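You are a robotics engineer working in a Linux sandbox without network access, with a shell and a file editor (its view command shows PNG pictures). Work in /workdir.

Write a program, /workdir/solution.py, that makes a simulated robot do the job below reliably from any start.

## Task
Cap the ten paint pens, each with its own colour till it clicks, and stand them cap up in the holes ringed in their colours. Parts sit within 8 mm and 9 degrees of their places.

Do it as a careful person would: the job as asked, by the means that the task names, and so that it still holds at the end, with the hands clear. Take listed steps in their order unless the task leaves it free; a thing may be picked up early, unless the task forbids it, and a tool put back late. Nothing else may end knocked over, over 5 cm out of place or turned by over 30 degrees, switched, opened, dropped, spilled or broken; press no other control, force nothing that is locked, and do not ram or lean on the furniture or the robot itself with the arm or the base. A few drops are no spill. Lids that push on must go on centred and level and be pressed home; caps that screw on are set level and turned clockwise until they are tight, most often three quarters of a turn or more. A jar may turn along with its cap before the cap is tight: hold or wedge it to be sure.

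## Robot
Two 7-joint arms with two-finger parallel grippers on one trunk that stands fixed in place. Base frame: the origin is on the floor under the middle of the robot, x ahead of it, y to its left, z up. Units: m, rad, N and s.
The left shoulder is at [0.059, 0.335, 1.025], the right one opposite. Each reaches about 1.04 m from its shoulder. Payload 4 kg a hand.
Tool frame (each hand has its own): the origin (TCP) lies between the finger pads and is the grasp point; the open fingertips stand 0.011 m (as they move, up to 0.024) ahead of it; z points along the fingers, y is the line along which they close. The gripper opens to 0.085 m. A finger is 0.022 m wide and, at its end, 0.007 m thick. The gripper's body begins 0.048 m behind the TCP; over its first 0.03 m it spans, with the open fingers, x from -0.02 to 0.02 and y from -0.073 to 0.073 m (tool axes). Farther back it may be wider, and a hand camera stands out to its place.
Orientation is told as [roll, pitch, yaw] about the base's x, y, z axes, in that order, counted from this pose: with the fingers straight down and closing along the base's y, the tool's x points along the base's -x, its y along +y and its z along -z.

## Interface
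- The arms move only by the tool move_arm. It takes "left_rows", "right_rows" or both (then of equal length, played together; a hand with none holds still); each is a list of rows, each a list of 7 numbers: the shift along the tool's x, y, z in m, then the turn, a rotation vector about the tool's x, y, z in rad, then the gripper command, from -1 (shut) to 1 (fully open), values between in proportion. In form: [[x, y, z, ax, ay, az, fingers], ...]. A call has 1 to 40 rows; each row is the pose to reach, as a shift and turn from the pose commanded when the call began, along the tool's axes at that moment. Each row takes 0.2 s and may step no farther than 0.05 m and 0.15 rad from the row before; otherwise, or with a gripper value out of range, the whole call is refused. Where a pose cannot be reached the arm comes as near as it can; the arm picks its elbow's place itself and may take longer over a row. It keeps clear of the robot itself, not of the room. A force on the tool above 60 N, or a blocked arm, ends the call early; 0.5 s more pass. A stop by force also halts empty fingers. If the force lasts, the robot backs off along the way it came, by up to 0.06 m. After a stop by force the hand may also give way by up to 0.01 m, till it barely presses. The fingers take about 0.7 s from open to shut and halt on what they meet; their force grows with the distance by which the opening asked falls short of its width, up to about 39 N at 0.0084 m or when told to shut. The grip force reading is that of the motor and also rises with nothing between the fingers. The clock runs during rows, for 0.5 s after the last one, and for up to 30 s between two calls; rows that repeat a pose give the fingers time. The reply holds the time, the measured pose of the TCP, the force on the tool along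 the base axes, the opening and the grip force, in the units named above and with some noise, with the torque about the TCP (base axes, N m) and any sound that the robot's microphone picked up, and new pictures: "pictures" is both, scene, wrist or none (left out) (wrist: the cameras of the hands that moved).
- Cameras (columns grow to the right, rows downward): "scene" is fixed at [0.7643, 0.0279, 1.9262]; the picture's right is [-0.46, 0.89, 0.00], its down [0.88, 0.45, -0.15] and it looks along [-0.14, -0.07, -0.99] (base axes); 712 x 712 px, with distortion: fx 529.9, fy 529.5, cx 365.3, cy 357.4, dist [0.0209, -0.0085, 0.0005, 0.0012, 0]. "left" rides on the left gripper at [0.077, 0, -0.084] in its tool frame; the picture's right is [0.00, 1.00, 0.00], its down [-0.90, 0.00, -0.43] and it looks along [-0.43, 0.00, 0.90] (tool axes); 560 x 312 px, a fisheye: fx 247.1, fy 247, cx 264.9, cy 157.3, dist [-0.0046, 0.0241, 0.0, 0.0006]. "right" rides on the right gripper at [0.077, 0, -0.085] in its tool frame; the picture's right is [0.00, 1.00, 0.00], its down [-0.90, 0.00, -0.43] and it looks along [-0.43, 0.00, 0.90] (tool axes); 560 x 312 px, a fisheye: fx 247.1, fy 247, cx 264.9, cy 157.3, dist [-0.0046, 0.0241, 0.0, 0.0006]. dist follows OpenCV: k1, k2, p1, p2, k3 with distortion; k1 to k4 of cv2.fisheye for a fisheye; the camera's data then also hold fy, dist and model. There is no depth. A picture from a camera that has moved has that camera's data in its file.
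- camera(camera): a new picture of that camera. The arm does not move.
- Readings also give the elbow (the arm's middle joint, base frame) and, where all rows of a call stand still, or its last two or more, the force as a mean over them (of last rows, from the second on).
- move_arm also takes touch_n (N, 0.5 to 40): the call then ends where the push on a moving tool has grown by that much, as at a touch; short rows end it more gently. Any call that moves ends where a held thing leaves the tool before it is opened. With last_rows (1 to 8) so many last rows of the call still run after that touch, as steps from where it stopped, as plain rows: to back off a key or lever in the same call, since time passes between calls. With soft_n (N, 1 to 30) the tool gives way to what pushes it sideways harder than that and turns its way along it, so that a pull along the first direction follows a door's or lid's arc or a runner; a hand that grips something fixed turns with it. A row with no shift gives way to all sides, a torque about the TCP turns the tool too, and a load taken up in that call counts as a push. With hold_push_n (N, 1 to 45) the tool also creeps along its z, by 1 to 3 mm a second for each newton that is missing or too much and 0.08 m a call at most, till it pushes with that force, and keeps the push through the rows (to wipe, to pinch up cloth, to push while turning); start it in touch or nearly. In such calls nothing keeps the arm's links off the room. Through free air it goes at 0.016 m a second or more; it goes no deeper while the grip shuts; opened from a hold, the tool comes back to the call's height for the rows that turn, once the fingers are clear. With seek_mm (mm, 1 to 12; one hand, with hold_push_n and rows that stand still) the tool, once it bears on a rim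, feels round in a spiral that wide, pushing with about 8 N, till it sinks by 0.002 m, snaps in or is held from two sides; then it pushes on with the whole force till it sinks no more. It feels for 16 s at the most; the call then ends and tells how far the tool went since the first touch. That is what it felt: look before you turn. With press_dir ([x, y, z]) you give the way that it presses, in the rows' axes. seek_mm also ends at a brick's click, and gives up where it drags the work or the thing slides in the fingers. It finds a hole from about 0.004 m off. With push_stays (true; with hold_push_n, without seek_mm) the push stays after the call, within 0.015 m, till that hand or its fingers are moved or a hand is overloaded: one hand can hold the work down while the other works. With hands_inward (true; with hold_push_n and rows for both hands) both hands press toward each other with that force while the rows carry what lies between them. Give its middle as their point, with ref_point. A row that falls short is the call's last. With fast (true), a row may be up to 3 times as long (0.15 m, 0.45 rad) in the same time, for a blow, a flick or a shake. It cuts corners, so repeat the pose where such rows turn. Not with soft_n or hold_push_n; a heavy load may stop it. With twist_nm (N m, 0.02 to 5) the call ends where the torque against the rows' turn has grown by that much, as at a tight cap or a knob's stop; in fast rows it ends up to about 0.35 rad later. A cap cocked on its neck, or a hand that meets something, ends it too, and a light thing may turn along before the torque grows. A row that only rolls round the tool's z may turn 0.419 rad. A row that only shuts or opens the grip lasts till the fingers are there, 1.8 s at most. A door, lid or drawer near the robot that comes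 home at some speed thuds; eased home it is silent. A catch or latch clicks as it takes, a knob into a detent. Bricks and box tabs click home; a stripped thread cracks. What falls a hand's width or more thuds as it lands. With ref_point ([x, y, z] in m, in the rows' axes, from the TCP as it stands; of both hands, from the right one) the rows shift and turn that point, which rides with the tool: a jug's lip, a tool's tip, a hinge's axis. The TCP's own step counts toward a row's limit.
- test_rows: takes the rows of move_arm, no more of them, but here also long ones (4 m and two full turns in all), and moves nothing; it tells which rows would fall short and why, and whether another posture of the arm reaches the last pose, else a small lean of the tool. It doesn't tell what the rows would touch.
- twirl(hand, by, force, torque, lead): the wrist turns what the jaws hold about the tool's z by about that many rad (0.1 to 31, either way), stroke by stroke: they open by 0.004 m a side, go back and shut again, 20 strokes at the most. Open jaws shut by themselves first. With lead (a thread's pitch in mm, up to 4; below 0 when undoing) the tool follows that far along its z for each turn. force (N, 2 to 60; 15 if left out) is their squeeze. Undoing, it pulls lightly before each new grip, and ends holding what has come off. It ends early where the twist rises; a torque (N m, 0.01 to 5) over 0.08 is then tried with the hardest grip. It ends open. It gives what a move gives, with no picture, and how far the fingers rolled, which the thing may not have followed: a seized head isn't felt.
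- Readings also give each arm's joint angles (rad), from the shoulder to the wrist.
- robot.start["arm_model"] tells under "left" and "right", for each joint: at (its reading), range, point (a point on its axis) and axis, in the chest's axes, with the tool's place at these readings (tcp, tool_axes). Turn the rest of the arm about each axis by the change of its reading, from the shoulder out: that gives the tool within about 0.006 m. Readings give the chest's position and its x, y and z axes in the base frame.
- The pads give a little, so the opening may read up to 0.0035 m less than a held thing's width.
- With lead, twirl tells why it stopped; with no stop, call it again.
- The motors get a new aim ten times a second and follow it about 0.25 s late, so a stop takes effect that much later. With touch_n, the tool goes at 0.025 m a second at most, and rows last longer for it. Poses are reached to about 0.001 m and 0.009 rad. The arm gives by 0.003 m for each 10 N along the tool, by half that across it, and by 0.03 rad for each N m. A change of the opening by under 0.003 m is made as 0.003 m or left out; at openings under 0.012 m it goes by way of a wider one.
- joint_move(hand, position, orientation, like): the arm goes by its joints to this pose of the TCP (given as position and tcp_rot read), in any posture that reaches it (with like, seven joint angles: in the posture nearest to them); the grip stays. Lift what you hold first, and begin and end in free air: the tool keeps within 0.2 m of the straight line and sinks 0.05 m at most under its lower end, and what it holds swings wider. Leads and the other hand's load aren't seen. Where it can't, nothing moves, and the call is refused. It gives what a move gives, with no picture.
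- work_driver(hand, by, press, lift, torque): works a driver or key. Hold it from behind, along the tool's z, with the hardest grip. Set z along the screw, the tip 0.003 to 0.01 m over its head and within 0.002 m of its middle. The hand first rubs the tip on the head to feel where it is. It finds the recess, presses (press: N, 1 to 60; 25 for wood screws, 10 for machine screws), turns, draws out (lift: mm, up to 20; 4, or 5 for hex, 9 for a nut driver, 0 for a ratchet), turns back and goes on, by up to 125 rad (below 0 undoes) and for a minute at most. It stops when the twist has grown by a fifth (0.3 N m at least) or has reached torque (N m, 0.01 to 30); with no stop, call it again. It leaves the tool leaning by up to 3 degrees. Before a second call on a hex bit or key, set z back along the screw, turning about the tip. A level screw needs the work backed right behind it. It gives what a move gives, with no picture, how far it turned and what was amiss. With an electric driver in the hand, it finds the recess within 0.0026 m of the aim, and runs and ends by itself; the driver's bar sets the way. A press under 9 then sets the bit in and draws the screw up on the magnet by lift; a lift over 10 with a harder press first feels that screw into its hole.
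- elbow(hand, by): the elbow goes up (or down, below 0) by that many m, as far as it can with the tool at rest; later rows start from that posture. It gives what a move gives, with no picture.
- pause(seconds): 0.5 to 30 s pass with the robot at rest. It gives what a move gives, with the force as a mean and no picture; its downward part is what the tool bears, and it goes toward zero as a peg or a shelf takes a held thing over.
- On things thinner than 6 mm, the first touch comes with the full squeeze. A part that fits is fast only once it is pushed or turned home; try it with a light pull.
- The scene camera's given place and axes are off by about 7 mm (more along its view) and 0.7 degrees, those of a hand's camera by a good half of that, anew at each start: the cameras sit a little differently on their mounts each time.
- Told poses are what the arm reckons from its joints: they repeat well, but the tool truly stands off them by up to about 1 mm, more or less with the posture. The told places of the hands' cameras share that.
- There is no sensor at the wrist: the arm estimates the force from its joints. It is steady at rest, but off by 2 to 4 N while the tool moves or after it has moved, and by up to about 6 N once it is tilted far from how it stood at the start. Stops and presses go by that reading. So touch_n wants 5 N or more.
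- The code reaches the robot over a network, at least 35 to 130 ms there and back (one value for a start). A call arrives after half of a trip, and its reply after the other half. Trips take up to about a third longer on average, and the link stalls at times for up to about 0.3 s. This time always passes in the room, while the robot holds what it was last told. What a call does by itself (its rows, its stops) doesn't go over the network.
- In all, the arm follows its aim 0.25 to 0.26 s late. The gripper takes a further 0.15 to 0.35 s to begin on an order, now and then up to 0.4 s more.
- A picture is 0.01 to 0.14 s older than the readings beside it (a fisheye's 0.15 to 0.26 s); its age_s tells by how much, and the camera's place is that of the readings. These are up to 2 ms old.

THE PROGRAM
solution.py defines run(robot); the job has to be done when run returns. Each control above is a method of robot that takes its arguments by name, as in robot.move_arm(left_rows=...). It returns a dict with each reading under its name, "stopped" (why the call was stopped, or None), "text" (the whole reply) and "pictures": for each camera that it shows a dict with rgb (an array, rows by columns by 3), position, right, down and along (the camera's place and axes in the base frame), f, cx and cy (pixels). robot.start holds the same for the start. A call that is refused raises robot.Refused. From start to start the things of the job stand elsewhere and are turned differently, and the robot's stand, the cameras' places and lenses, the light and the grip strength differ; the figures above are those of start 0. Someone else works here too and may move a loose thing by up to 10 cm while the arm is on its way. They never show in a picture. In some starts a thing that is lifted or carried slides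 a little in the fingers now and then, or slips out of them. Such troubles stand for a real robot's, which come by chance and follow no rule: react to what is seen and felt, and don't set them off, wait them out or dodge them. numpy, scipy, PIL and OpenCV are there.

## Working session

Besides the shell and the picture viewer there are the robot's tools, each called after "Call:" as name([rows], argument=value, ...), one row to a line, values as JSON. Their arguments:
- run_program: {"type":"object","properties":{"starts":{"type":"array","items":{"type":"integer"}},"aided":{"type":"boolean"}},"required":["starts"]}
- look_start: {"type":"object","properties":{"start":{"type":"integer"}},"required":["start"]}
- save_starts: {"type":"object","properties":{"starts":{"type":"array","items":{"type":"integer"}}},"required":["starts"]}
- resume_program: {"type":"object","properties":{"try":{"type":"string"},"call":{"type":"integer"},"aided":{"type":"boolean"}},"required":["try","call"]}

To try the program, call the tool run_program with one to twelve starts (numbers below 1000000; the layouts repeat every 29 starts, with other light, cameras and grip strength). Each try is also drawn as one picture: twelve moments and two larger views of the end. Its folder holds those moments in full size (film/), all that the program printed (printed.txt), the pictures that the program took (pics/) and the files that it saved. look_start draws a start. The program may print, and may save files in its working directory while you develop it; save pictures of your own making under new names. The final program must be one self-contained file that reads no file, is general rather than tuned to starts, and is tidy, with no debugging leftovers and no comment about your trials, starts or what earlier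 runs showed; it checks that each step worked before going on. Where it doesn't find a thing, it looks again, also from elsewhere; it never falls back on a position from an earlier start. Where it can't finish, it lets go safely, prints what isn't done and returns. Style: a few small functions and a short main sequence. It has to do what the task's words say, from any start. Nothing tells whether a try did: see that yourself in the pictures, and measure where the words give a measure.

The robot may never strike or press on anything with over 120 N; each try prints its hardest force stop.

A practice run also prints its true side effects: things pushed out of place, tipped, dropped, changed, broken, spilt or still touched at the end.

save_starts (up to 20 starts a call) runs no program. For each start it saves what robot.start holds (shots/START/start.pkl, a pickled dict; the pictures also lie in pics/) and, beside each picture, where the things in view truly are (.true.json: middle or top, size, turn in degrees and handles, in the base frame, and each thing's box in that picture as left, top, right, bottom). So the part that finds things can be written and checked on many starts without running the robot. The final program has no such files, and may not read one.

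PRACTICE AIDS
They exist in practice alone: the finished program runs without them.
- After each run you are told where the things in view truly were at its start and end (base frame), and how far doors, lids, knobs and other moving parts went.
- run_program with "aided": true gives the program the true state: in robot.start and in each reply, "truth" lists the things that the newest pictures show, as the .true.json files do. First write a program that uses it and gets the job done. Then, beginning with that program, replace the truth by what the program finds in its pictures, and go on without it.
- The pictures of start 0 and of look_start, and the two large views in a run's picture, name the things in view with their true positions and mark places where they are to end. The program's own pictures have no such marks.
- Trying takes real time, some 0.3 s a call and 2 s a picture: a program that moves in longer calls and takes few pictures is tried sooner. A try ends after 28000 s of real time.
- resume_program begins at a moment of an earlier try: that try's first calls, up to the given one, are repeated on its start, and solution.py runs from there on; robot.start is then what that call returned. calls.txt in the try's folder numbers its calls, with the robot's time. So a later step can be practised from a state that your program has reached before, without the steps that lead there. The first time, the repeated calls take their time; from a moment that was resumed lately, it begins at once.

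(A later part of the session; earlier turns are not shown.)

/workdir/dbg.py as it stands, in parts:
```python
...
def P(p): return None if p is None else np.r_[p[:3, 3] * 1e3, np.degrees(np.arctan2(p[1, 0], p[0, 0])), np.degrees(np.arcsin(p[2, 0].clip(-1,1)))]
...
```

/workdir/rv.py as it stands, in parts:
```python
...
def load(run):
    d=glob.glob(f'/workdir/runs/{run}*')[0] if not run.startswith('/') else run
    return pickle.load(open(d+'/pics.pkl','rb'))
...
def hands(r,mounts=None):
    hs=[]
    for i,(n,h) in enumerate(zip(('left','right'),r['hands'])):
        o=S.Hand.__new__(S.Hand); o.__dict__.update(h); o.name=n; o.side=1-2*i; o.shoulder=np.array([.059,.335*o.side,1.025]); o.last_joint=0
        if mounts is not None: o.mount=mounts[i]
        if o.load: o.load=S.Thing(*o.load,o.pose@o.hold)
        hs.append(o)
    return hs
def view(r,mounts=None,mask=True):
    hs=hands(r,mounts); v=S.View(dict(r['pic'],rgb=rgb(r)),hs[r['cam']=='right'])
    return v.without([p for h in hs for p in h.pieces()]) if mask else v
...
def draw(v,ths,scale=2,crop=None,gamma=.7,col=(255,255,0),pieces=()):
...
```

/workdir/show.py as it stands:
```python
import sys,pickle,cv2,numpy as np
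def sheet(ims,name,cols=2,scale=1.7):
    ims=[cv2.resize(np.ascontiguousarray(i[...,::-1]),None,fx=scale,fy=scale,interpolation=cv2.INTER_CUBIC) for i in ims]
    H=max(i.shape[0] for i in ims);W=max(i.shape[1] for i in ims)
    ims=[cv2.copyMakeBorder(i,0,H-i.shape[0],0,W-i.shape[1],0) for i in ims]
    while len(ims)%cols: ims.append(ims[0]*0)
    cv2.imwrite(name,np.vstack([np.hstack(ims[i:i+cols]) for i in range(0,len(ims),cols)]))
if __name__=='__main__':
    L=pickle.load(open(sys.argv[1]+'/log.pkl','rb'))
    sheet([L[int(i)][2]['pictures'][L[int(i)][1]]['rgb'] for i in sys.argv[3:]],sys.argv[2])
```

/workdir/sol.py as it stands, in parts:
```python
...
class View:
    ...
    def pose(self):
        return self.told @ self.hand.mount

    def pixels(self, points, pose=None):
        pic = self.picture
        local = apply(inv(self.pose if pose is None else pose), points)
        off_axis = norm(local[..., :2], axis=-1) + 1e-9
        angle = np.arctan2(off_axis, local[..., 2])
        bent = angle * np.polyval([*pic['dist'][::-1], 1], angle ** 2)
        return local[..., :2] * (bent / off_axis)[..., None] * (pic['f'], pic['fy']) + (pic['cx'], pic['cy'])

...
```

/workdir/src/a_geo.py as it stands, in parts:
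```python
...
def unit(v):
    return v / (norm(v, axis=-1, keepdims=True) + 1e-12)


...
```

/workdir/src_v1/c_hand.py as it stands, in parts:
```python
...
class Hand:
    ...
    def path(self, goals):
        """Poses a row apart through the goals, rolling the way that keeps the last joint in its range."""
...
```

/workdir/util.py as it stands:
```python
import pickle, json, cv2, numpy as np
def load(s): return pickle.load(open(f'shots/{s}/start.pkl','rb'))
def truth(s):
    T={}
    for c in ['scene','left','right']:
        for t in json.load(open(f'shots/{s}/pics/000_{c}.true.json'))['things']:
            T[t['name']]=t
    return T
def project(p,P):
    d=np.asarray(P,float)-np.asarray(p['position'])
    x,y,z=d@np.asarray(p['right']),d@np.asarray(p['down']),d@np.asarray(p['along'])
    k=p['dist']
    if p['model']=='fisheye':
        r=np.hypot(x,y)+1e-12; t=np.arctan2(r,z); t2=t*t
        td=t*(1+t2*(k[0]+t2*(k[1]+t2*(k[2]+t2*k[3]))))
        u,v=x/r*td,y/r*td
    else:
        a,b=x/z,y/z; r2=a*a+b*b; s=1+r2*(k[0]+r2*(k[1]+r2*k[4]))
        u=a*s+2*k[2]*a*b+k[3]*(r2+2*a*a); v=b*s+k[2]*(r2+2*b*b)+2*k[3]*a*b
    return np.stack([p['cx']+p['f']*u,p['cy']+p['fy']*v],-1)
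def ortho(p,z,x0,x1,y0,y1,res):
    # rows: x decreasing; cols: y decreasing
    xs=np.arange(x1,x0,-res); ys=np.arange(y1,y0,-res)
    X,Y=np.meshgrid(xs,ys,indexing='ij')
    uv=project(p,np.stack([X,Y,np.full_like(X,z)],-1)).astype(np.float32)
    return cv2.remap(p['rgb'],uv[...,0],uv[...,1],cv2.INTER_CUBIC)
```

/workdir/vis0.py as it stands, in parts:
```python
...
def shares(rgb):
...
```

```bash
cd /workdir && sed -n '215,290p' runs/011_start3/log.txt | grep -E "mv|[A-Z]{4}" | sed 's/F\[[^]]*\]//g; s/{.*got//; s/  */ /g' | cut -c1-170 | tail -48; python3 - <<'E'
import sys; sys.path.insert(0,'/workdir')
import util
for j in util.load(0)['arm_model']['left']['range']: print(j,end=' ')
E
python3 rv.py 011_start2 3 4
```

```text
 755 318.8 c162 p49 PICK left pen 
 756 318.8 c162 p49 ROUTE 5 crowding 0.0
 761 325.6 c163 p49 mv 22 l* p[ 534.7 -213.3 861.1] w35.6 q[-0.8 0.9 1. 1.2 -1.4] r* p[ 591.8 -419.8 999.8] w31.6 q[-0.6 1.5 0.3 1. -0.1]
 766 327.6 c165 p50 mv 4 l* p[ 550.8 -217.4 816.6] w22.0 q[-0.9 0.9 1. 1.1 -1.3]
 768 329.0 c166 p50 mv 1 {'touch_n': 8} l* p[ 554.8 -219.7 795.6] w21.6 q[-0.8 0.9 1. 1.1 -1.3] r p[ 591.8 -419.8 999.9] w31.6 q[-0.6 1.5 0.3 1. -0.1]
 770 330.2 c167 p50 mv 1 l* p[ 555. -219.7 796.1] w14.8 q[-0.8 0.9 1. 1.1 -1.3]
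 773 331.6 c168 p50 mv 4 l* p[ 541.4 -211.5 874.1] w14.8 q[-0.9 0.9 1. 1.2 -1.3]
 773 331.6 c168 p50 PICK right cap
 781 336.4 c169 p50 mv 20 l* p[ 591. 419.2 1001.4] w14.8 q[-1.3 1.5 0.8 1.2 -0.4] r* p[ 707.9 -324.4 856.9] w36.8 q[-0.2 0.9 0.1 1.3 -1.5]
 787 338.2 c171 p51 mv 4 r* p[ 708.5 -319.6 809. ] w26.8 q[-0.2 1. 0.1 1.1 -1.5]
 789 339.7 c172 p51 mv 1 {'touch_n': 8} l p[ 591.1 419. 1001.5] w14.8 q[-1.3 1.5 0.8 1.2 -0.4] r* p[ 709.6 -317.1 786.6] w26.8 q[-0.2 1. 0.1 1.1 -1.5]
 791 340.9 c173 p51 mv 1 r* p[ 708.5 -317.1 786.9] w16.8 q[-0.2 1. 0. 1.1 -1.5]
 793 342.3 c174 p51 mv 4 r* p[ 708.5 -323.3 866.9] w16.8 q[-0.2 0.9 0.1 1.3 -1.5]
 795 342.3 c175 p52 PRESS_CAP left right
 808 348.2 c176 p52 mv 25 l* p[ 629.2 13.5 1053.6] w14.8 q[-0.9 1.3 -0.4 0.9 -2.8] r* p[ 574.4 -107.3 1061. ] w16.8 q[-1. 1.6 0. 0.7 -0.2]
 818 351.4 c179 p54 mv 6 r* p[ 530. -7.8 1005.6] w16.8 q[-0.8 1.8 0.1 0.4 -0.4]
 822 353.7 c180 p54 mv 1 {'touch_n': 9} l p[ 630. 13.5 1053.8] w14.8 q[-0.9 1.3 -0.4 0.9 -2.8] r* p[ 566.8 -9.2 1025.6] w16.8 q[-0.8 1.6 0.1 0.5 -0.4]
 826 355.9 c181 p54 mv 8 snap r* p[ 569.1 -9.5 1027. ] w16.8 q[-0.8 1.6 0.1 0.6 -0.4]
 829 357.1 c182 p54 mv 1 r* p[ 568.9 -10. 1026.5] w31.6 q[-0.8 1.6 0.1 0.5 -0.4]
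 831 358.3 c183 p54 mv 3 r* p[ 545.7 -45. 1082.5] w31.6 q[-0.9 1.6 -0. 0.7 -0.3]
 831 358.3 c183 p54 HAND_OVER left 
 843 366.1 c184 p54 mv 34 l* p[ 590.4 34.5 1014.5] w14.8 q[-1. 1.9 1.4 -0.1 -0.3] r* p[ 631.9 -150.6 1075.8] w31.6 q[-1.2 1.2 0. 1.1 0.2]
 851 368.7 c187 p56 mv 5 r* p[ 599.2 -66.8 1092.1] w31.6 q[-1.2 1.4 -0. 0.9 0.1]
 853 369.7 c188 p56 mv 2 r* p[ 604.2 -36.8 1066.3] w31.6 q[-1.2 1.4 0. 0.8 0.1]
 855 370.9 c189 p56 mv 1 r* p[ 604.4 -37.3 1065.8] w16.8 q[-1.2 1.4 0. 0.8 0.1]
 858 372.1 c190 p56 mv 1 l* p[ 590.2 33.9 1014.7] w31.6 q[-1. 1.9 1.4 -0.1 -0.3]
 861 373.7 c191 p56 mv 3 l* p[ 557.9 86.2 1048.4] w31.6 q[-1.1 2. 1.8 -0.3 -0.7]
 861 373.7 c191 p56 STAND_PEN right
 867 376.6 c192 p56 mv 11 l* p[520. 156.5 990.5] w31.6 q[-0.5 2. 2.2 -0.6 -1.3] r* p[ 592.4 23.8 1051.9] w16.8 q[-0.8 0.9 0.5 1.4 0.2]
 876 380.1 c195 p58 mv 6 r* p[590.4 23.8 949.7] w16.8 q[-0.8 1.2 0.6 1.1 0.1]
 881 383.0 c196 p58 mv 2 l p[519.9 156.6 990.5] w31.6 q[-0.5 2. 2.2 -0.6 -1.3] r* p[591.1 24. 906.6] w16.8 q[-0.8 1.3 0.6 1. 0.1]
 883 384.2 c197 p58 mv 1 r* p[591.2 23.7 906.4] w26.0 q[-0.8 1.3 0.6 1. 0.1]
 884 385.4 c198 p58 mv 3 r* p[583.3 10.1 964.3] w26.0 q[-0.8 1.2 0.5 1.1 0.1]
 888 385.4 c200 p60 FINISH_PEN purple
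 889 385.4 c200 p60 PICK left pen 
 894 390.9 c201 p60 mv 14 l* p[541.4 266.8 866.3] w35.6 q[ 0.8 1.6 2.7 -1. -2.9] r* p[ 591.8 -420.1 998.3] w26.0 q[-0.7 1.5 0.3 1. -0.1]
 898 393.0 c203 p61 mv 5 l* p[537.6 281.6 818.7] w20.8 q[ 0.6 1.7 2.4 -1. -2.6]
 900 394.5 c204 p61 mv 1 {'touch_n': 8} l* p[536.8 278.6 796.1] w20.8 q[ 0.6 1.7 2.4 -0.9 -2.5] r p[ 591.8 -420.2 998.2] w26.0 q[-0.7 1.5 0.3 1. -0.1]
 901 395.8 c205 p61 mv 1 l* p[536.8 278.3 796.4] w14.8 q[ 0.6 1.7 2.4 -0.9 -2.5]
 903 397.2 c206 p61 mv 4 l* p[538.5 288.2 875.6] w14.8 q[ 0.7 1.7 2.5 -1.1 -2.6]
 903 397.2 c206 p61 PICK right cap
 909 400.5 c207 p61 mv 11 l* p[591.1 419.9 999.6] w14.8 q[ 0.8 1.6 2.6 -1. -2.6] r* p[ 607.4 -359. 863.4] w36.0 q[-0.3 1.4 0.3 1. -1. ]
 914 402.2 c209 p62 mv 4 r* p[ 607.6 -359.9 815.1] w22.0 q[-0.3 1.4 0.3 0.9 -1. ]
 916 403.7 c210 p62 mv 1 {'touch_n': 8} l p[591.1 419.9 999.7] w14.8 q[ 0.8 1.6 2.6 -1. -2.6] r* p[ 607.6 -359.4 792.9] w22.0 q[-0.3 1.4 0.3 0.9 -1. ]
 918 405.1 c211 p62 mv 1 r* p[ 607.5 -359.5 792.8] w16.8 q[-0.3 1.4 0.3 0.9 -1. ]
 920 406.6 c212 p62 mv 4 r* p[ 608. -359.3 873.1] w16.8 q[-0.3 1.4 0.3 1.1 -0.9]
 922 406.6 c213 p63 PRESS_CAP left right
 934 413.7 c214 p63 mv 30 l* p[ 634.5 2.3 1045.5] w14.8 q[-0.3 1. 2.3 -1.4 0.5] r* p[ 528.8 -93.6 1065.5] w16.8 q[-0.8 1.7 -0. 0.7 -0.7]
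[-3.05433, 3.05433] [-2.19911, 2.19911] [-3.05433, 3.05433] [0.03491, 2.53073] [-3.05433, 3.05433] [-2.04204, 2.04204] [-3.05433, 3.05433] 
```

View /workdir/v/a.png

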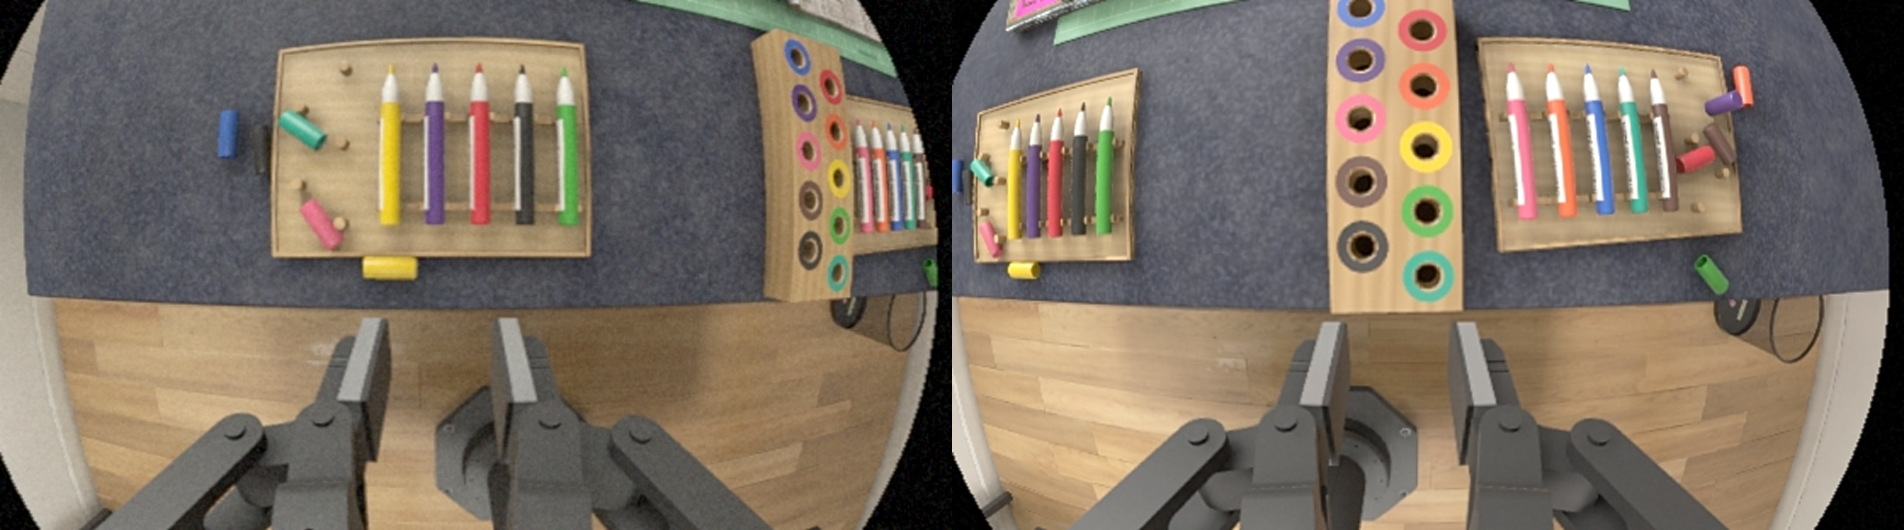

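```bash
cd /workdir && sed -i "s#glob.glob(f'/workdir/runs/{run}\*')\[0\]#f'/workdir/runs/{run}'#" rv.py && python3 - <<'E'
from rv import *
L=load('011_start2'); ims=[]
for r in (L[2],L[5]):
    v=view(r); ims.append((255*(v.rgb/255).clip(0,1)**.7).astype(np.uint8))
sheet(ims,'v/a.png',2,1.5)
print([t for t in L[2]['truth'] if 'stand' in t['name']])
E
cat > t42.py <<'E'
from rv import *
import re,glob
from numpy.linalg import norm
rows=[]
for d in sorted(glob.glob('runs/011*')):
    L=pickle.load(open(d+'/pics.pkl','rb')); q={}; n=0
    for line in open(d+'/log.txt'):
        p=int(re.search(r' p(\d+) ',line).group(1)) if re.search(r' p(\d+) ',line) else n
        if p>n:
            for h in hands(L[n]):
                if h.name[0] in q: rows.append((h,q[h.name[0]],d,n))
            n=p
        if '   mv' in line:
            for a,b in re.findall(r' ([lr])\*? p\[[^q]*q\[([^\]]*)\]',line): q[a]=np.array(b.split(),float)
pickle.dump([(h.side,h.pose,q,d,n) for h,q,d,n in rows],open('joints.pkl','wb')); print(len(rows))
Q=np.array([q*[h.side,1,h.side,1,h.side] for h,q,_,_ in rows]); print(np.percentile(Q,[0,1,5,50,95,99,100],axis=0))
E
python3 t42.py
```

```text
[{'name': 'pen stand', 'centre': [0.706, -0.013, 0.783], 'size': [0.256, 0.094, 0.042], 'yaw': 144.0, 'tilt': 1, 'foot_top_z': [0.76, 0.805]}]
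2142
[[-2.6  0.7 -2.  -1.5 -3. ]
 [-2.2  0.8 -1.3 -1.2 -2.6]
 [-1.7  0.9 -0.9  0.4 -1.7]
 [ 0.   1.6 -0.   1.  -0.1]
 [ 1.4  2.1  1.3  1.6  1.4]
 [ 1.9  2.2  2.2  1.7  2.3]
 [ 2.5  2.2  2.9  1.8  3. ]]
```

View /workdir/v/a.png

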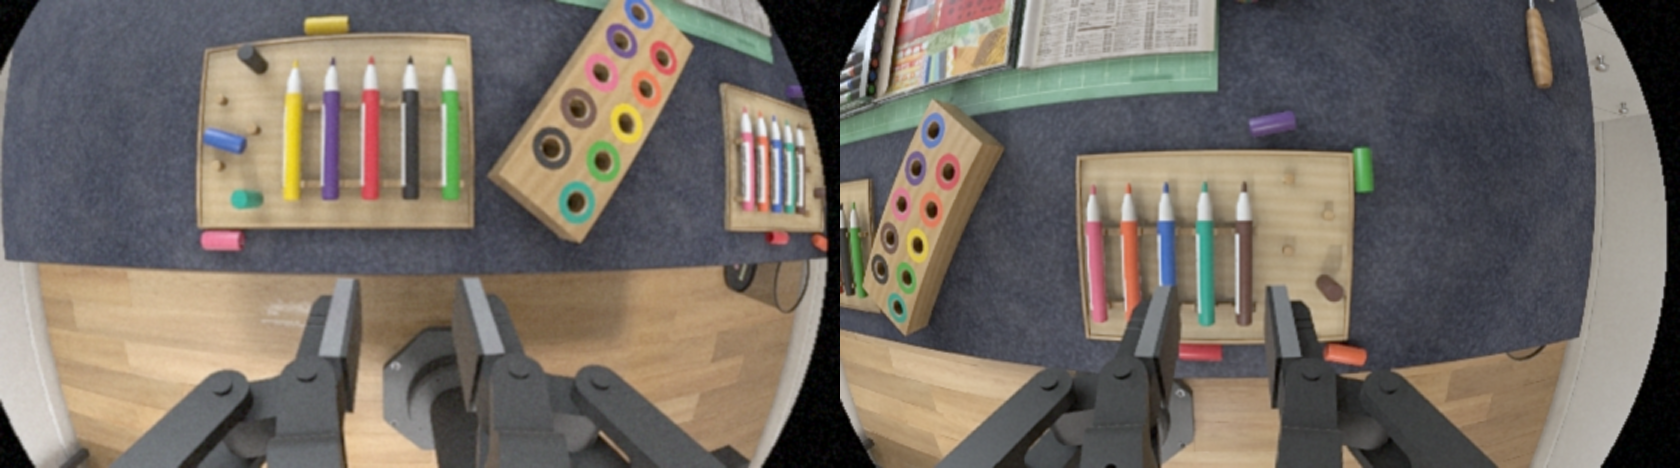

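```bash
cd /workdir && cat > t43.py <<'E'
import pickle,numpy as np,sol as S
from numpy.linalg import norm
np.set_printoptions(suppress=True,precision=2,linewidth=200)
R=pickle.load(open('joints.pkl','rb'))
side=np.array([r[0] for r in R]); P=np.array([r[1] for r in R]); Q=np.array([r[2] for r in R]); D=np.array([r[3] for r in R])
for d in sorted(set(D)):
    for s in (1,-1):
        m=(D==d)&(side==s); print(d,s,'q3',np.percentile(Q[m,0],[0,5,50,95,100]),'q5',np.percentile(Q[m,2],[0,5,50,95,100]),'q6',np.percentile(Q[m,3],[0,5,50,100]))
z=P[:,:3,2]; w=P[:,:3,3]-S.WRIST*z-np.c_[np.full(len(z),.059),.335*side,np.full(len(z),1.025)]
st=norm(w,axis=1); u=w/st[:,None]; aw=np.arccos(((st**2+S.FOREARM**2-S.UPPER_ARM**2)/(2*st*S.FOREARM)).clip(-1,1))
up=S.unit(np.array([0,0,1.])-u*u[:,2:]); out=np.cross(up,u)*side[:,None]
good=(Q[:,3]>.2)&(abs(Q[:,2])<1.3)
def model(psi):
    e=up*np.cos(psi)[:,None]+out*np.sin(psi)[:,None]
    f=u*np.cos(aw)[:,None]-e*np.sin(aw)[:,None]; n=-u*np.sin(aw)[:,None]-e*np.cos(aw)[:,None]
    a,b,c=(z*f).sum(1),(z*n).sum(1),(z*np.cross(f,n)).sum(1)
    return np.arccos(a.clip(-1,1)),np.arctan2(c,b),np.arctan2(b,a)
ps=np.arange(-1.5,1.5,.02); E=np.array([[(model(np.full(len(z),p))[0]-abs(Q[:,3]))**2+(((sg*model(np.full(len(z),p))[1]-Q[:,2]-np.pi*(Q[:,3]<0)+np.pi)%(2*np.pi)-np.pi)*np.sin(Q[:,3]))**2 for p in ps] for sg in(1,-1)])
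sg=np.argmin(E.min(1)[:,good].mean(1)); psi=ps[E[sg].argmin(0)]; print(sg,np.sqrt(E[sg].min(0)[good].mean()),np.percentile(psi[good],[0,5,25,50,75,95,100]))
az=np.arctan2(w[:,1]*side,w[:,0]); 
for s in (1,-1):
    m=good&(side==s); A=np.c_[np.ones(len(z)),az,z[:,1]*side,z[:,0],st]; c=np.linalg.lstsq(A[m],psi[m],rcond=None)[0]; print(s,c,(A[m]@c-psi[m]).std(),psi[m].mean(),psi[m].std())
for p in (0,.3,.6):
    b=model(np.full(len(z),p))[2]; 
    print(p,[(lo,int(((b>=lo)&(b<lo+.15)).sum()),np.round(np.percentile((Q[:,3]*np.cos(Q[:,2]))[(b>=lo)&(b<lo+.15)],[0,50]),2).tolist()) for lo in np.arange(-.15,.8,.15).round(2) if ((b>=lo)&(b<lo+.15)).any()])
E
python3 t43.py | sed 's/np.float64//g'
```

```text
runs/011_start1 1 q3 [-2.4 -2.2 -1.1  0.4  0.8] q5 [-1.3 -1.  -0.5  0.4  0.9] q6 [0.  0.5 1.  1.7]
runs/011_start1 -1 q3 [-2.3 -1.9 -1.   0.7  0.9] q5 [-1.6 -1.4 -0.8  0.7  1.2] q6 [0.4 0.7 1.1 1.7]
runs/011_start11 1 q3 [-1.5 -1.  -0.3  0.6  0.7] q5 [-1.3 -1.  -0.1  0.6  1. ] q6 [0.4 0.5 1.  1.5]
runs/011_start11 -1 q3 [-2.   -1.8   0.05  1.2   1.9 ] q5 [-2.4 -2.3 -1.   0.   0.5] q6 [-1.5 -1.3  0.8  1.8]
runs/011_start2 1 q3 [-0.8  -0.6  -0.25  0.08  0.1 ] q5 [-0.3  -0.18  0.1   0.38  0.4 ] q6 [0.7 0.7 0.8 1. ]
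runs/011_start2 -1 q3 [-1.4  -1.28 -0.85 -0.6  -0.5 ] q5 [0.   0.12 0.5  0.7  0.7 ] q6 [0.7 0.7 0.9 1.1]
runs/011_start25 1 q3 [-1.  -0.7  0.1  0.7  0.9] q5 [-1.6 -1.1 -0.2  0.1  0.6] q6 [-0.1  0.4  0.9  1.6]
runs/011_start25 -1 q3 [-1.2  -0.83  0.1   0.8   1.1 ] q5 [-1.3  -1.03 -0.2   0.3   0.4 ] q6 [0.   0.67 0.9  1.5 ]
runs/011_start3 1 q3 [-1.7 -1.6 -1.1  0.8  0.8] q5 [-0.5 -0.3  0.8  2.6  2.9] q6 [-1.4 -1.   1.1  1.7]
runs/011_start3 -1 q3 [-1.5 -1.4 -0.7 -0.1  0.1] q5 [-0.9 -0.4  0.1  0.5  0.8] q6 [0.1 0.4 0.9 1.5]
runs/011_start5 1 q3 [-1.9  -1.63 -1.   -0.7  -0.5 ] q5 [-0.4   0.04  0.7   1.13  1.4 ] q6 [0.2  0.37 1.1  1.5 ]
runs/011_start5 -1 q3 [-1.5  -1.2  -0.7  -0.17  0.2 ] q5 [-1.  -0.5  0.1  0.7  0.8] q6 [0.  0.2 1.  1.4]
runs/011_start6 1 q3 [-2.6  -2.2  -1.    0.67  1.1 ] q5 [-1.8 -1.2 -0.5  0.5  1.1] q6 [-0.3  0.5  0.9  1.8]
runs/011_start6 -1 q3 [-2.5  -2.06 -1.    0.1   0.4 ] q5 [-1.4 -1.3 -0.5  0.6  1.1] q6 [0.2  0.53 1.05 1.7 ]
runs/011_start7 1 q3 [-1.7 -1.7 -0.7  0.9  1.1] q5 [-2.  -1.2  0.3  0.8  1.1] q6 [0.3  0.67 1.   1.8 ]
runs/011_start7 -1 q3 [-1.7 -1.7 -0.9  0.1  0.6] q5 [-1.2 -0.7  0.4  0.8  0.9] q6 [-0.4   0.57  1.    1.5 ]
1 0.06623134665885375 [-1.5  -0.95 -0.24  0.12  0.5   1.16  1.48]
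1 [ 0.59  0.42 -1.43 -0.21 -1.  ] 0.46527869173365904 0.19860098522167638 0.6227604315247731
-1 [-0.84  0.26 -0.74  0.29  1.34] 0.5173007899142092 0.03355460385439109 0.578035511156197
0 [((-0.15), 32, [-0.25, 0.0]), ((0.0), 30, [-0.03, 0.11]), ((0.15), 45, [0.14, 0.23]), ((0.3), 71, [0.2, 0.36]), ((0.45), 45, [0.33, 0.48]), ((0.6), 444, [0.32, 0.7]), ((0.75), 661, [0.08, 0.77])]
0.3 [((-0.15), 20, [-0.25, -0.0]), ((0.0), 30, [-0.02, 0.07]), ((0.15), 51, [-0.03, 0.23]), ((0.3), 77, [0.2, 0.36]), ((0.45), 43, [0.33, 0.48]), ((0.6), 339, [0.08, 0.7]), ((0.75), 726, [0.11, 0.76])]
0.6 [((-0.15), 13, [-0.23, -0.02]), ((0.0), 34, [-0.25, 0.04]), ((0.15), 61, [-0.03, 0.23]), ((0.3), 67, [0.2, 0.38]), ((0.45), 51, [0.29, 0.48]), ((0.6), 78, [0.08, 0.66]), ((0.75), 872, [0.11, 0.71])]
```

```bash
cd /workdir && cat > ctx.sh <<'E'
# usage: ctx.sh run pattern before [max]
grep -m${4:-9} -B$3 "SETBACK.*$2" /workdir/runs/$1/log.txt | sed 's/q\[[^]]*\]//g; s/stopped in row.*tool got/TOUCH/; s/array//; s/  */ /g' | cut -c1-190
E
sh ctx.sh 011_start6 "hand missed" 8; echo; sh ctx.sh 011_start5 "hand missed" 8; for s in 1 5 6 7 11; do sh ctx.sh 011_start$s "fingertips" 14 | grep -E "recheck|grip|w1[0-9]\.. F[^r]*$|touch" | head -12| cut -c1-150; done
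```

```text
 436 175.7 c86 p30 mv 34 l* p[ 591.9 20.3 1028.5] w14.8 F[2.2 1.2 2.1] r* p[ 628.4 -140. 1062.1] w31.6 F[-2.9 -1.6 0.8] 
 440 175.7 c88 p32 hold left capped pen [-3.9 14.5 0.3] -> [-3.4 5.1 -9.7] match 0.68 true (([-3.7, 14.8, 0.2]), 45, 54)
 440 175.7 c88 p32 meet cost 0.3 roll 90 [-14.8 70.1 75. ] pen [ 593.8 19.7 1022.7 -75.9 35.6]
 444 178.4 c89 p32 mv 6 r* p[ 603.3 -72.3 1083.8] w31.6 F[-2.1 -1.2 1.6] 
 445 179.5 c90 p32 mv 2 r* p[ 604.2 -38.3 1063.3] w31.6 F[-2. -1.3 1.9] 
 447 180.8 c91 p32 mv 1 r* p[ 605. -39.3 1062.8] w18.9 F[-1.1 -2.2 1.5] 
 449 182.0 c92 p32 mv 1 r* p[ 604.4 -38.5 1063.6] w32.4 F[-2.2 -0.7 1.9] 
 451 183.0 c93 p32 mv 2 r* p[ 601.2 -99.7 1098.7] w32.4 F[-3.1 -0.1 1.7] 
 451 183.0 c93 p32 SETBACK the right hand missed the teal capped pen

 1269 583.8 c331 p114 mv 14 l* p[ 636.8 43. 1029.8] w15.3 F[-1.6 3.2 2.4] r* p[ 649.5 -166.6 1044.4] w31.6 F[ 0.7 1.6 -1.5] 
 1273 583.8 c333 p116 hold left capped pen [ 8.8 26.1 -20.4] -> [ 16.1 19.8 -35.3] match 0.49 true (([10.3, 23.1, 0. ]), 60, 75)
 1273 583.8 c333 p116 meet cost 0.6 roll 90 [-14.8 70.1 75. ] pen [ 641.2 17.9 1029.5 -80.1 15. ]
 1277 586.5 c334 p116 mv 6 r* p[ 646. -88.6 1057.7] w31.6 F[ 1.3 0.6 -1.5] 
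 1278 587.5 c335 p116 mv 2 r* p[ 651.4 -56.1 1051.4] w32.3 F[ 0.1 -7.8 4. ] 
 1280 588.8 c336 p116 mv 1 r* p[ 652.6 -59.3 1051.3] w0.0 F[ 0.1 -9.5 4.5] 
 1283 590.0 c337 p116 mv 1 r* p[ 651.1 -56.7 1050.1] w33.2 F[-0.2 -8.4 2. ] 
 1285 590.9 c338 p116 mv 2 r* p[ 642.7 -118.6 1065.9] w32.1 F[ 1.7 1.5 -2.2] 
 1285 590.9 c338 p116 SETBACK the right hand missed the brown capped pen
--
 1288 593.2 c339 p116 mv 8 l* p[ 638.6 41.5 1012.9] w15.3 F[-2. 1.4 2. ] r* p[ 630.7 -174.9 1071.5] w32.1 F[ 0.2 0.8 -1.4] 
 1292 593.2 c341 p118 hold left capped pen [ 16.1 19.8 -35.3] -> [ 13.2 13.1 -29.4] match 0.56 true (([ 9.2, 21.6, 0.5]), 40, 54)
 1292 593.2 c341 p118 meet cost 1.0 roll 90 [-14.8 70.1 75. ] pen [ 640.6 24.3 1019.6 -77.7 35.6]
 1296 595.9 c342 p118 mv 5 r* p[ 646.7 -62.5 1087.2] w32.1 F[-1.3 -0.2 -1.5] 
 1297 596.9 c343 p118 mv 2 r* p[ 649.6 -33. 1062.3] w32.1 F[ 0.7 0.5 -0.7] 
 1299 598.0 c344 p118 mv 1 r* p[ 649.8 -35.8 1062.2] w18.1 F[ 0.8 -1.4 -0.7] 
 1301 599.2 c345 p118 mv 1 r* p[ 649.3 -33.2 1062.2] w31.6 F[ 0.5 -0.2 -1.3] 
 1303 600.2 c346 p118 mv 2 r* p[ 643.5 -85.8 1107.6] w31.6 F[ 0.3 2. -2.2] 
 1303 600.2 c346 p118 SETBACK the right hand missed the brown capped pen
 878 406.9 c231 p73 recheck green cap [ 676.6 -295.5 768.5 88.4 -0. ] match 0.99 err [0.6 0.5 0.5] moved 0.5
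 878 406.9 c231 p73 grip right green cap cost 3.0 [ 0.1 -1.9 0.2 6.4] gap 2.2 open 20.5
 882 410.0 c233 p73 mv 1 {'touch_n': 8} l p[ 591.1 420.3 1000.7] w14.7 F[ 0.1 -0.2 -0.4] r* p[ 679.2 -295. 793.9] w20.8 F[-1.4 -2.1 3.7] 
 884 411.2 c234 p73 mv 1 r* p[ 679.2 -295. 794.9] w13.5 F[-1.8 -1.1 3.2] 
 887 412.6 c235 p73 mv 4 r* p[ 685.5 -295.3 874.9] w13.5 F[-1.5 0. 1. ] 
 894 415.8 c236 p73 mv 13 l* p[592.1 420.2 999.6] w14.7 F[ 1.5 -0.4 -0.1] r* p[ 522.7 -165. 875.1] w13.5 F[ 0.3 -2. 0.6] 
 897 417.1 c237 p73 mv 4 r* p[ 522.2 -165.1 810.7] w13.5 F[1.4 0.5 1.2] 
 899 418.3 c238 p73 mv 1 {'touch_n': 7} l p[592. 420.2 999.6] w14.7 F[ 1.2 -0.6 -0.6] r* p[ 522.9 -165.4 796.8] w13.5 F[-0.5 -0.3 2.9] 
 1287 599.9 c356 p107 recheck orange cap [ 471.4 -416.9 768.5 91.2 -0. ] match 0.89 err [0.4 0.1 0.5] moved 1.0
 1287 599.9 c356 p107 grip right orange cap cost 1.9 [ -0.3 -0.4 0.3 -12.9] gap 2.6 open 20.5
 1292 603.0 c358 p107 mv 1 {'touch_n': 8} l p[ 592.8 420. 1000.1] w14.7 F[-0.6 -2.7 -1.8] r* p[ 466. -417.3 792.3] w20.5 F[0.9 0.6 2.4] 
 1293 604.1 c359 p107 mv 1 r* p[ 464.8 -417.7 793.1] w14.7 F[-0.4 -0.3 4.1] 
 1445 665.3 c385 p132 mv 9 l* p[649.7 474.3 854.2] w36.0 F[-1.2 0.1 1. ] r* p[ 633.8 -419.9 1001. ] w14.8 F[-1. 3.8 -0.9] 
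 1447 665.3 c386 p133 recheck blue cap [649.2 437.5 768.5 -0.4 0. ] match 1.00 err None moved 1.5
 1447 665.3 c386 p133 grip left blue cap cost 1.4 [ 0. 0.5 -0.1 -22.6] gap 3.2 open 20.7
 1451 668.5 c388 p133 mv 1 {'touch_n': 8} l* p[649.3 447.6 790.1] w20.9 F[ 0.9 -0.4 3. ] r p[ 633.8 -419.9 1001. ] w14.8 F[-0.6 3.1 -1.3] 
 1453 669.6 c389 p133 mv 1 l* p[649.3 446. 792.2] w14.4 F[-0.9 1.3 3.3] 
 1456 671.0 c390 p133 mv 4 l* p[649.9 469.8 866. ] w14.0 F[-1.5 2.5 2.3] 
 1462 673.2 c391 p133 mv 8 l* p[656.9 496.2 875.3] w14.0 F[-0.9 2.9 2.2] r* p[ 634.3 -420.5 999.8] w14.8 F[-0.2 0.7 -0.7] 
 1466 674.6 c392 p133 mv 4 l* p[656.3 496. 808.7] w14.0 F[0.6 1.9 1.4] 
 1468 675.7 c393 p133 mv 1 {'touch_n': 7} l* p[656.5 495.7 794.7] w14.0 F[1.2 0.1 3.4] r p[ 634.3 -420.5 999.8] w14.8 F[ 0.1 1.1 -1.1] 
 1757 831.9 c486 p162 mv 20 l* p[727.3 367.1 865. ] w36.4 F[0.5 3.2 0.9] r* p[ 632.2 -419.4 1000.8] w14.8 F[-1. 2.7 -2.1] 
 1759 831.9 c487 p163 recheck black cap [726.7 366.4 768.5 94.8 0. ] match 0.69 err None moved 1.2
 1759 831.9 c487 p163 grip left black cap cost 4.2 [-0.2 -2.2 -0.1 0.8] gap 1.2 open 20.5
 639 276.7 c156 p50 mv 9 l* p[648.2 422.1 854.9] w36.4 F[0.4 0.6 0.8] r* p[ 588.4 -419.5 1000.4] w14.8 F[-0.8 1.1 -0.6] 
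 641 276.7 c157 p51 recheck pink cap [648.2 386.1 768.5 -1. 0. ] match 1.00 err None moved 0.7
 641 276.7 c157 p51 grip left pink cap cost 1.2 [ -0.4 0.8 -0.3 -21.9] gap 3.3 open 20.8
 647 280.0 c159 p51 mv 1 {'touch_n': 8} l* p[648.7 394.8 790.7] w20.4 F[1.9 1.2 1. ] r p[ 588.3 -419.5 1000.2] w14.8 F[-0.2 0.8 -0.4] 
 649 281.2 c160 p51 mv 1 l* p[648.7 394.9 790.7] w15.6 F[1.8 1.4 1. ] 
 651 282.6 c161 p51 mv 4 l* p[648.2 416.9 866.6] w15.6 F[0.8 1.1 0.2] 
 654 284.9 c162 p51 mv 8 l* p[649.5 429.8 873.8] w15.6 F[ 0.7 0.6 -0.6] r* p[ 588.9 -420.5 1000. ] w14.8 F[-0.6 -1.1 0.2] 
 657 286.3 c163 p51 mv 4 l* p[649.3 429.9 807.8] w15.6 F[0.8 1. 0.7] 
 660 287.5 c164 p51 mv 1 {'touch_n': 7} l* p[648.5 429.7 793. ] w15.6 F[0.7 0.5 0.4] r p[ 588.8 -420.4 1000. ] w14.8 F[-1.2 -1. 0.5] 
 1297 593.6 c331 p102 recheck purple cap [ 726.3 -260.5 768.5 87. -0. ] match 0.99 err None moved 0.7
 1297 593.6 c331 p102 grip right purple cap cost 4.1 [-0. -2.1 0.1 0.7] gap 1.1 open 20.5
 1302 597.0 c333 p102 mv 1 {'touch_n': 8} l p[640.7 420.2 999.7] w15.2 F[ 0.9 -0.9 -1.4] r* p[ 726.6 -260.1 794.7] w20.3 F[1.4 0.5 0.1] 
 1304 598.5 c334 p102 mv 1 r* p[ 726.6 -260.3 794.6] w14.1 F[1.6 0.4 0.1] 
 1307 599.9 c335 p102 mv 4 r* p[ 727.1 -259.4 875. ] w14.1 F[0.7 1.1 0.8] 
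 1313 603.2 c336 p102 mv 13 l* p[640.6 420.3 999.8] w15.2 F[ 0.8 -1. -1. ] r* p[ 569.6 -144.7 875.3] w13.6 F[1. 1.7 0. ] 
 1316 604.7 c337 p102 mv 4 r* p[ 570.3 -142.7 811.1] w13.6 F[ 1.4 -0.2 0.1] 
 1318 605.9 c338 p102 mv 1 {'touch_n': 7} l p[640.4 420.3 999.9] w14.7 F[ 0.7 0.1 -1.7] r* p[ 569.9 -143.7 795.2] w13.6 F[2.4 0.8 1.3] 
 1326 615.9 c360 p113 recheck brown cap [ 722.1 -153. 768.5 114.9 0. ] match 0.49 err None moved 1.0
 1326 615.9 c360 p113 grip right brown cap cost 4.5 [-0.3 -2.2 -0.1 0.5] gap 1.1 open 20.5
 1331 619.0 c362 p113 mv 1 {'touch_n': 8} l p[637.4 420.9 998.8] w15.2 F[ 0.9 -2.7 1.2] r* p[ 722.1 -152.8 794.4] w20.4 F[-1.3 -1. 1.8] 
 1333 620.3 c363 p113 mv 1 r* p[ 722.1 -152.9 794.4] w14.0 F[-1.9 -0.9 1.5] 
 1336 621.7 c364 p113 mv 4 r* p[ 722.8 -153.4 874.8] w14.0 F[-1.6 -0.4 1.1] 
 1343 625.3 c365 p113 mv 15 l* p[640. 419.2 999.7] w15.2 F[ 0.2 -1.3 1.7] r* p[624.9 -10.4 876.6] w14.0 F[-0.5 1.8 -1.5] 
 1346 626.6 c366 p113 mv 4 r* p[626. -11.1 809.8] w14.0 F[-1.7 -1.2 0.8] 
 1349 627.8 c367 p113 mv 1 {'touch_n': 7} l p[640. 419.2 999.7] w15.2 F[ 0.5 -2.2 1.2] r* p[625.9 -11.6 795.4] w14.0 F[-2. 0. 1.1] 
```

```bash
cd /workdir && cat > t44.py <<'E'
from rv import *
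import sys
ims=[]
for a in sys.argv[1:]:
    run,i=a.split(':'); L=load(run)
    for r in L[int(i)-2:int(i)]:
        v=view(r); hs=[h for h in hands(r) if h.load]; c=v.pixels(hs[0].load.pose[None,:3,3])[0]; c=np.clip(c,(90,110),(470,202))
        ims.append(draw(v,[h.load for h in hs],2,(c,180,220)))
        sh=np.dstack([v.shares[hs[0].load.colour],v.shares['white'],.6*(1-v.open)]); ims.append(cv2.resize(cv2.getRectSubPix((255*sh).astype(np.uint8),(180,220),tuple(map(float,c))),None,fx=2,fy=2))
sheet(ims,'v/a.png',4,1)
E
python3 t44.py 011_start6:32 011_start5:116 011_start5:118
```

```text
(no output)
```

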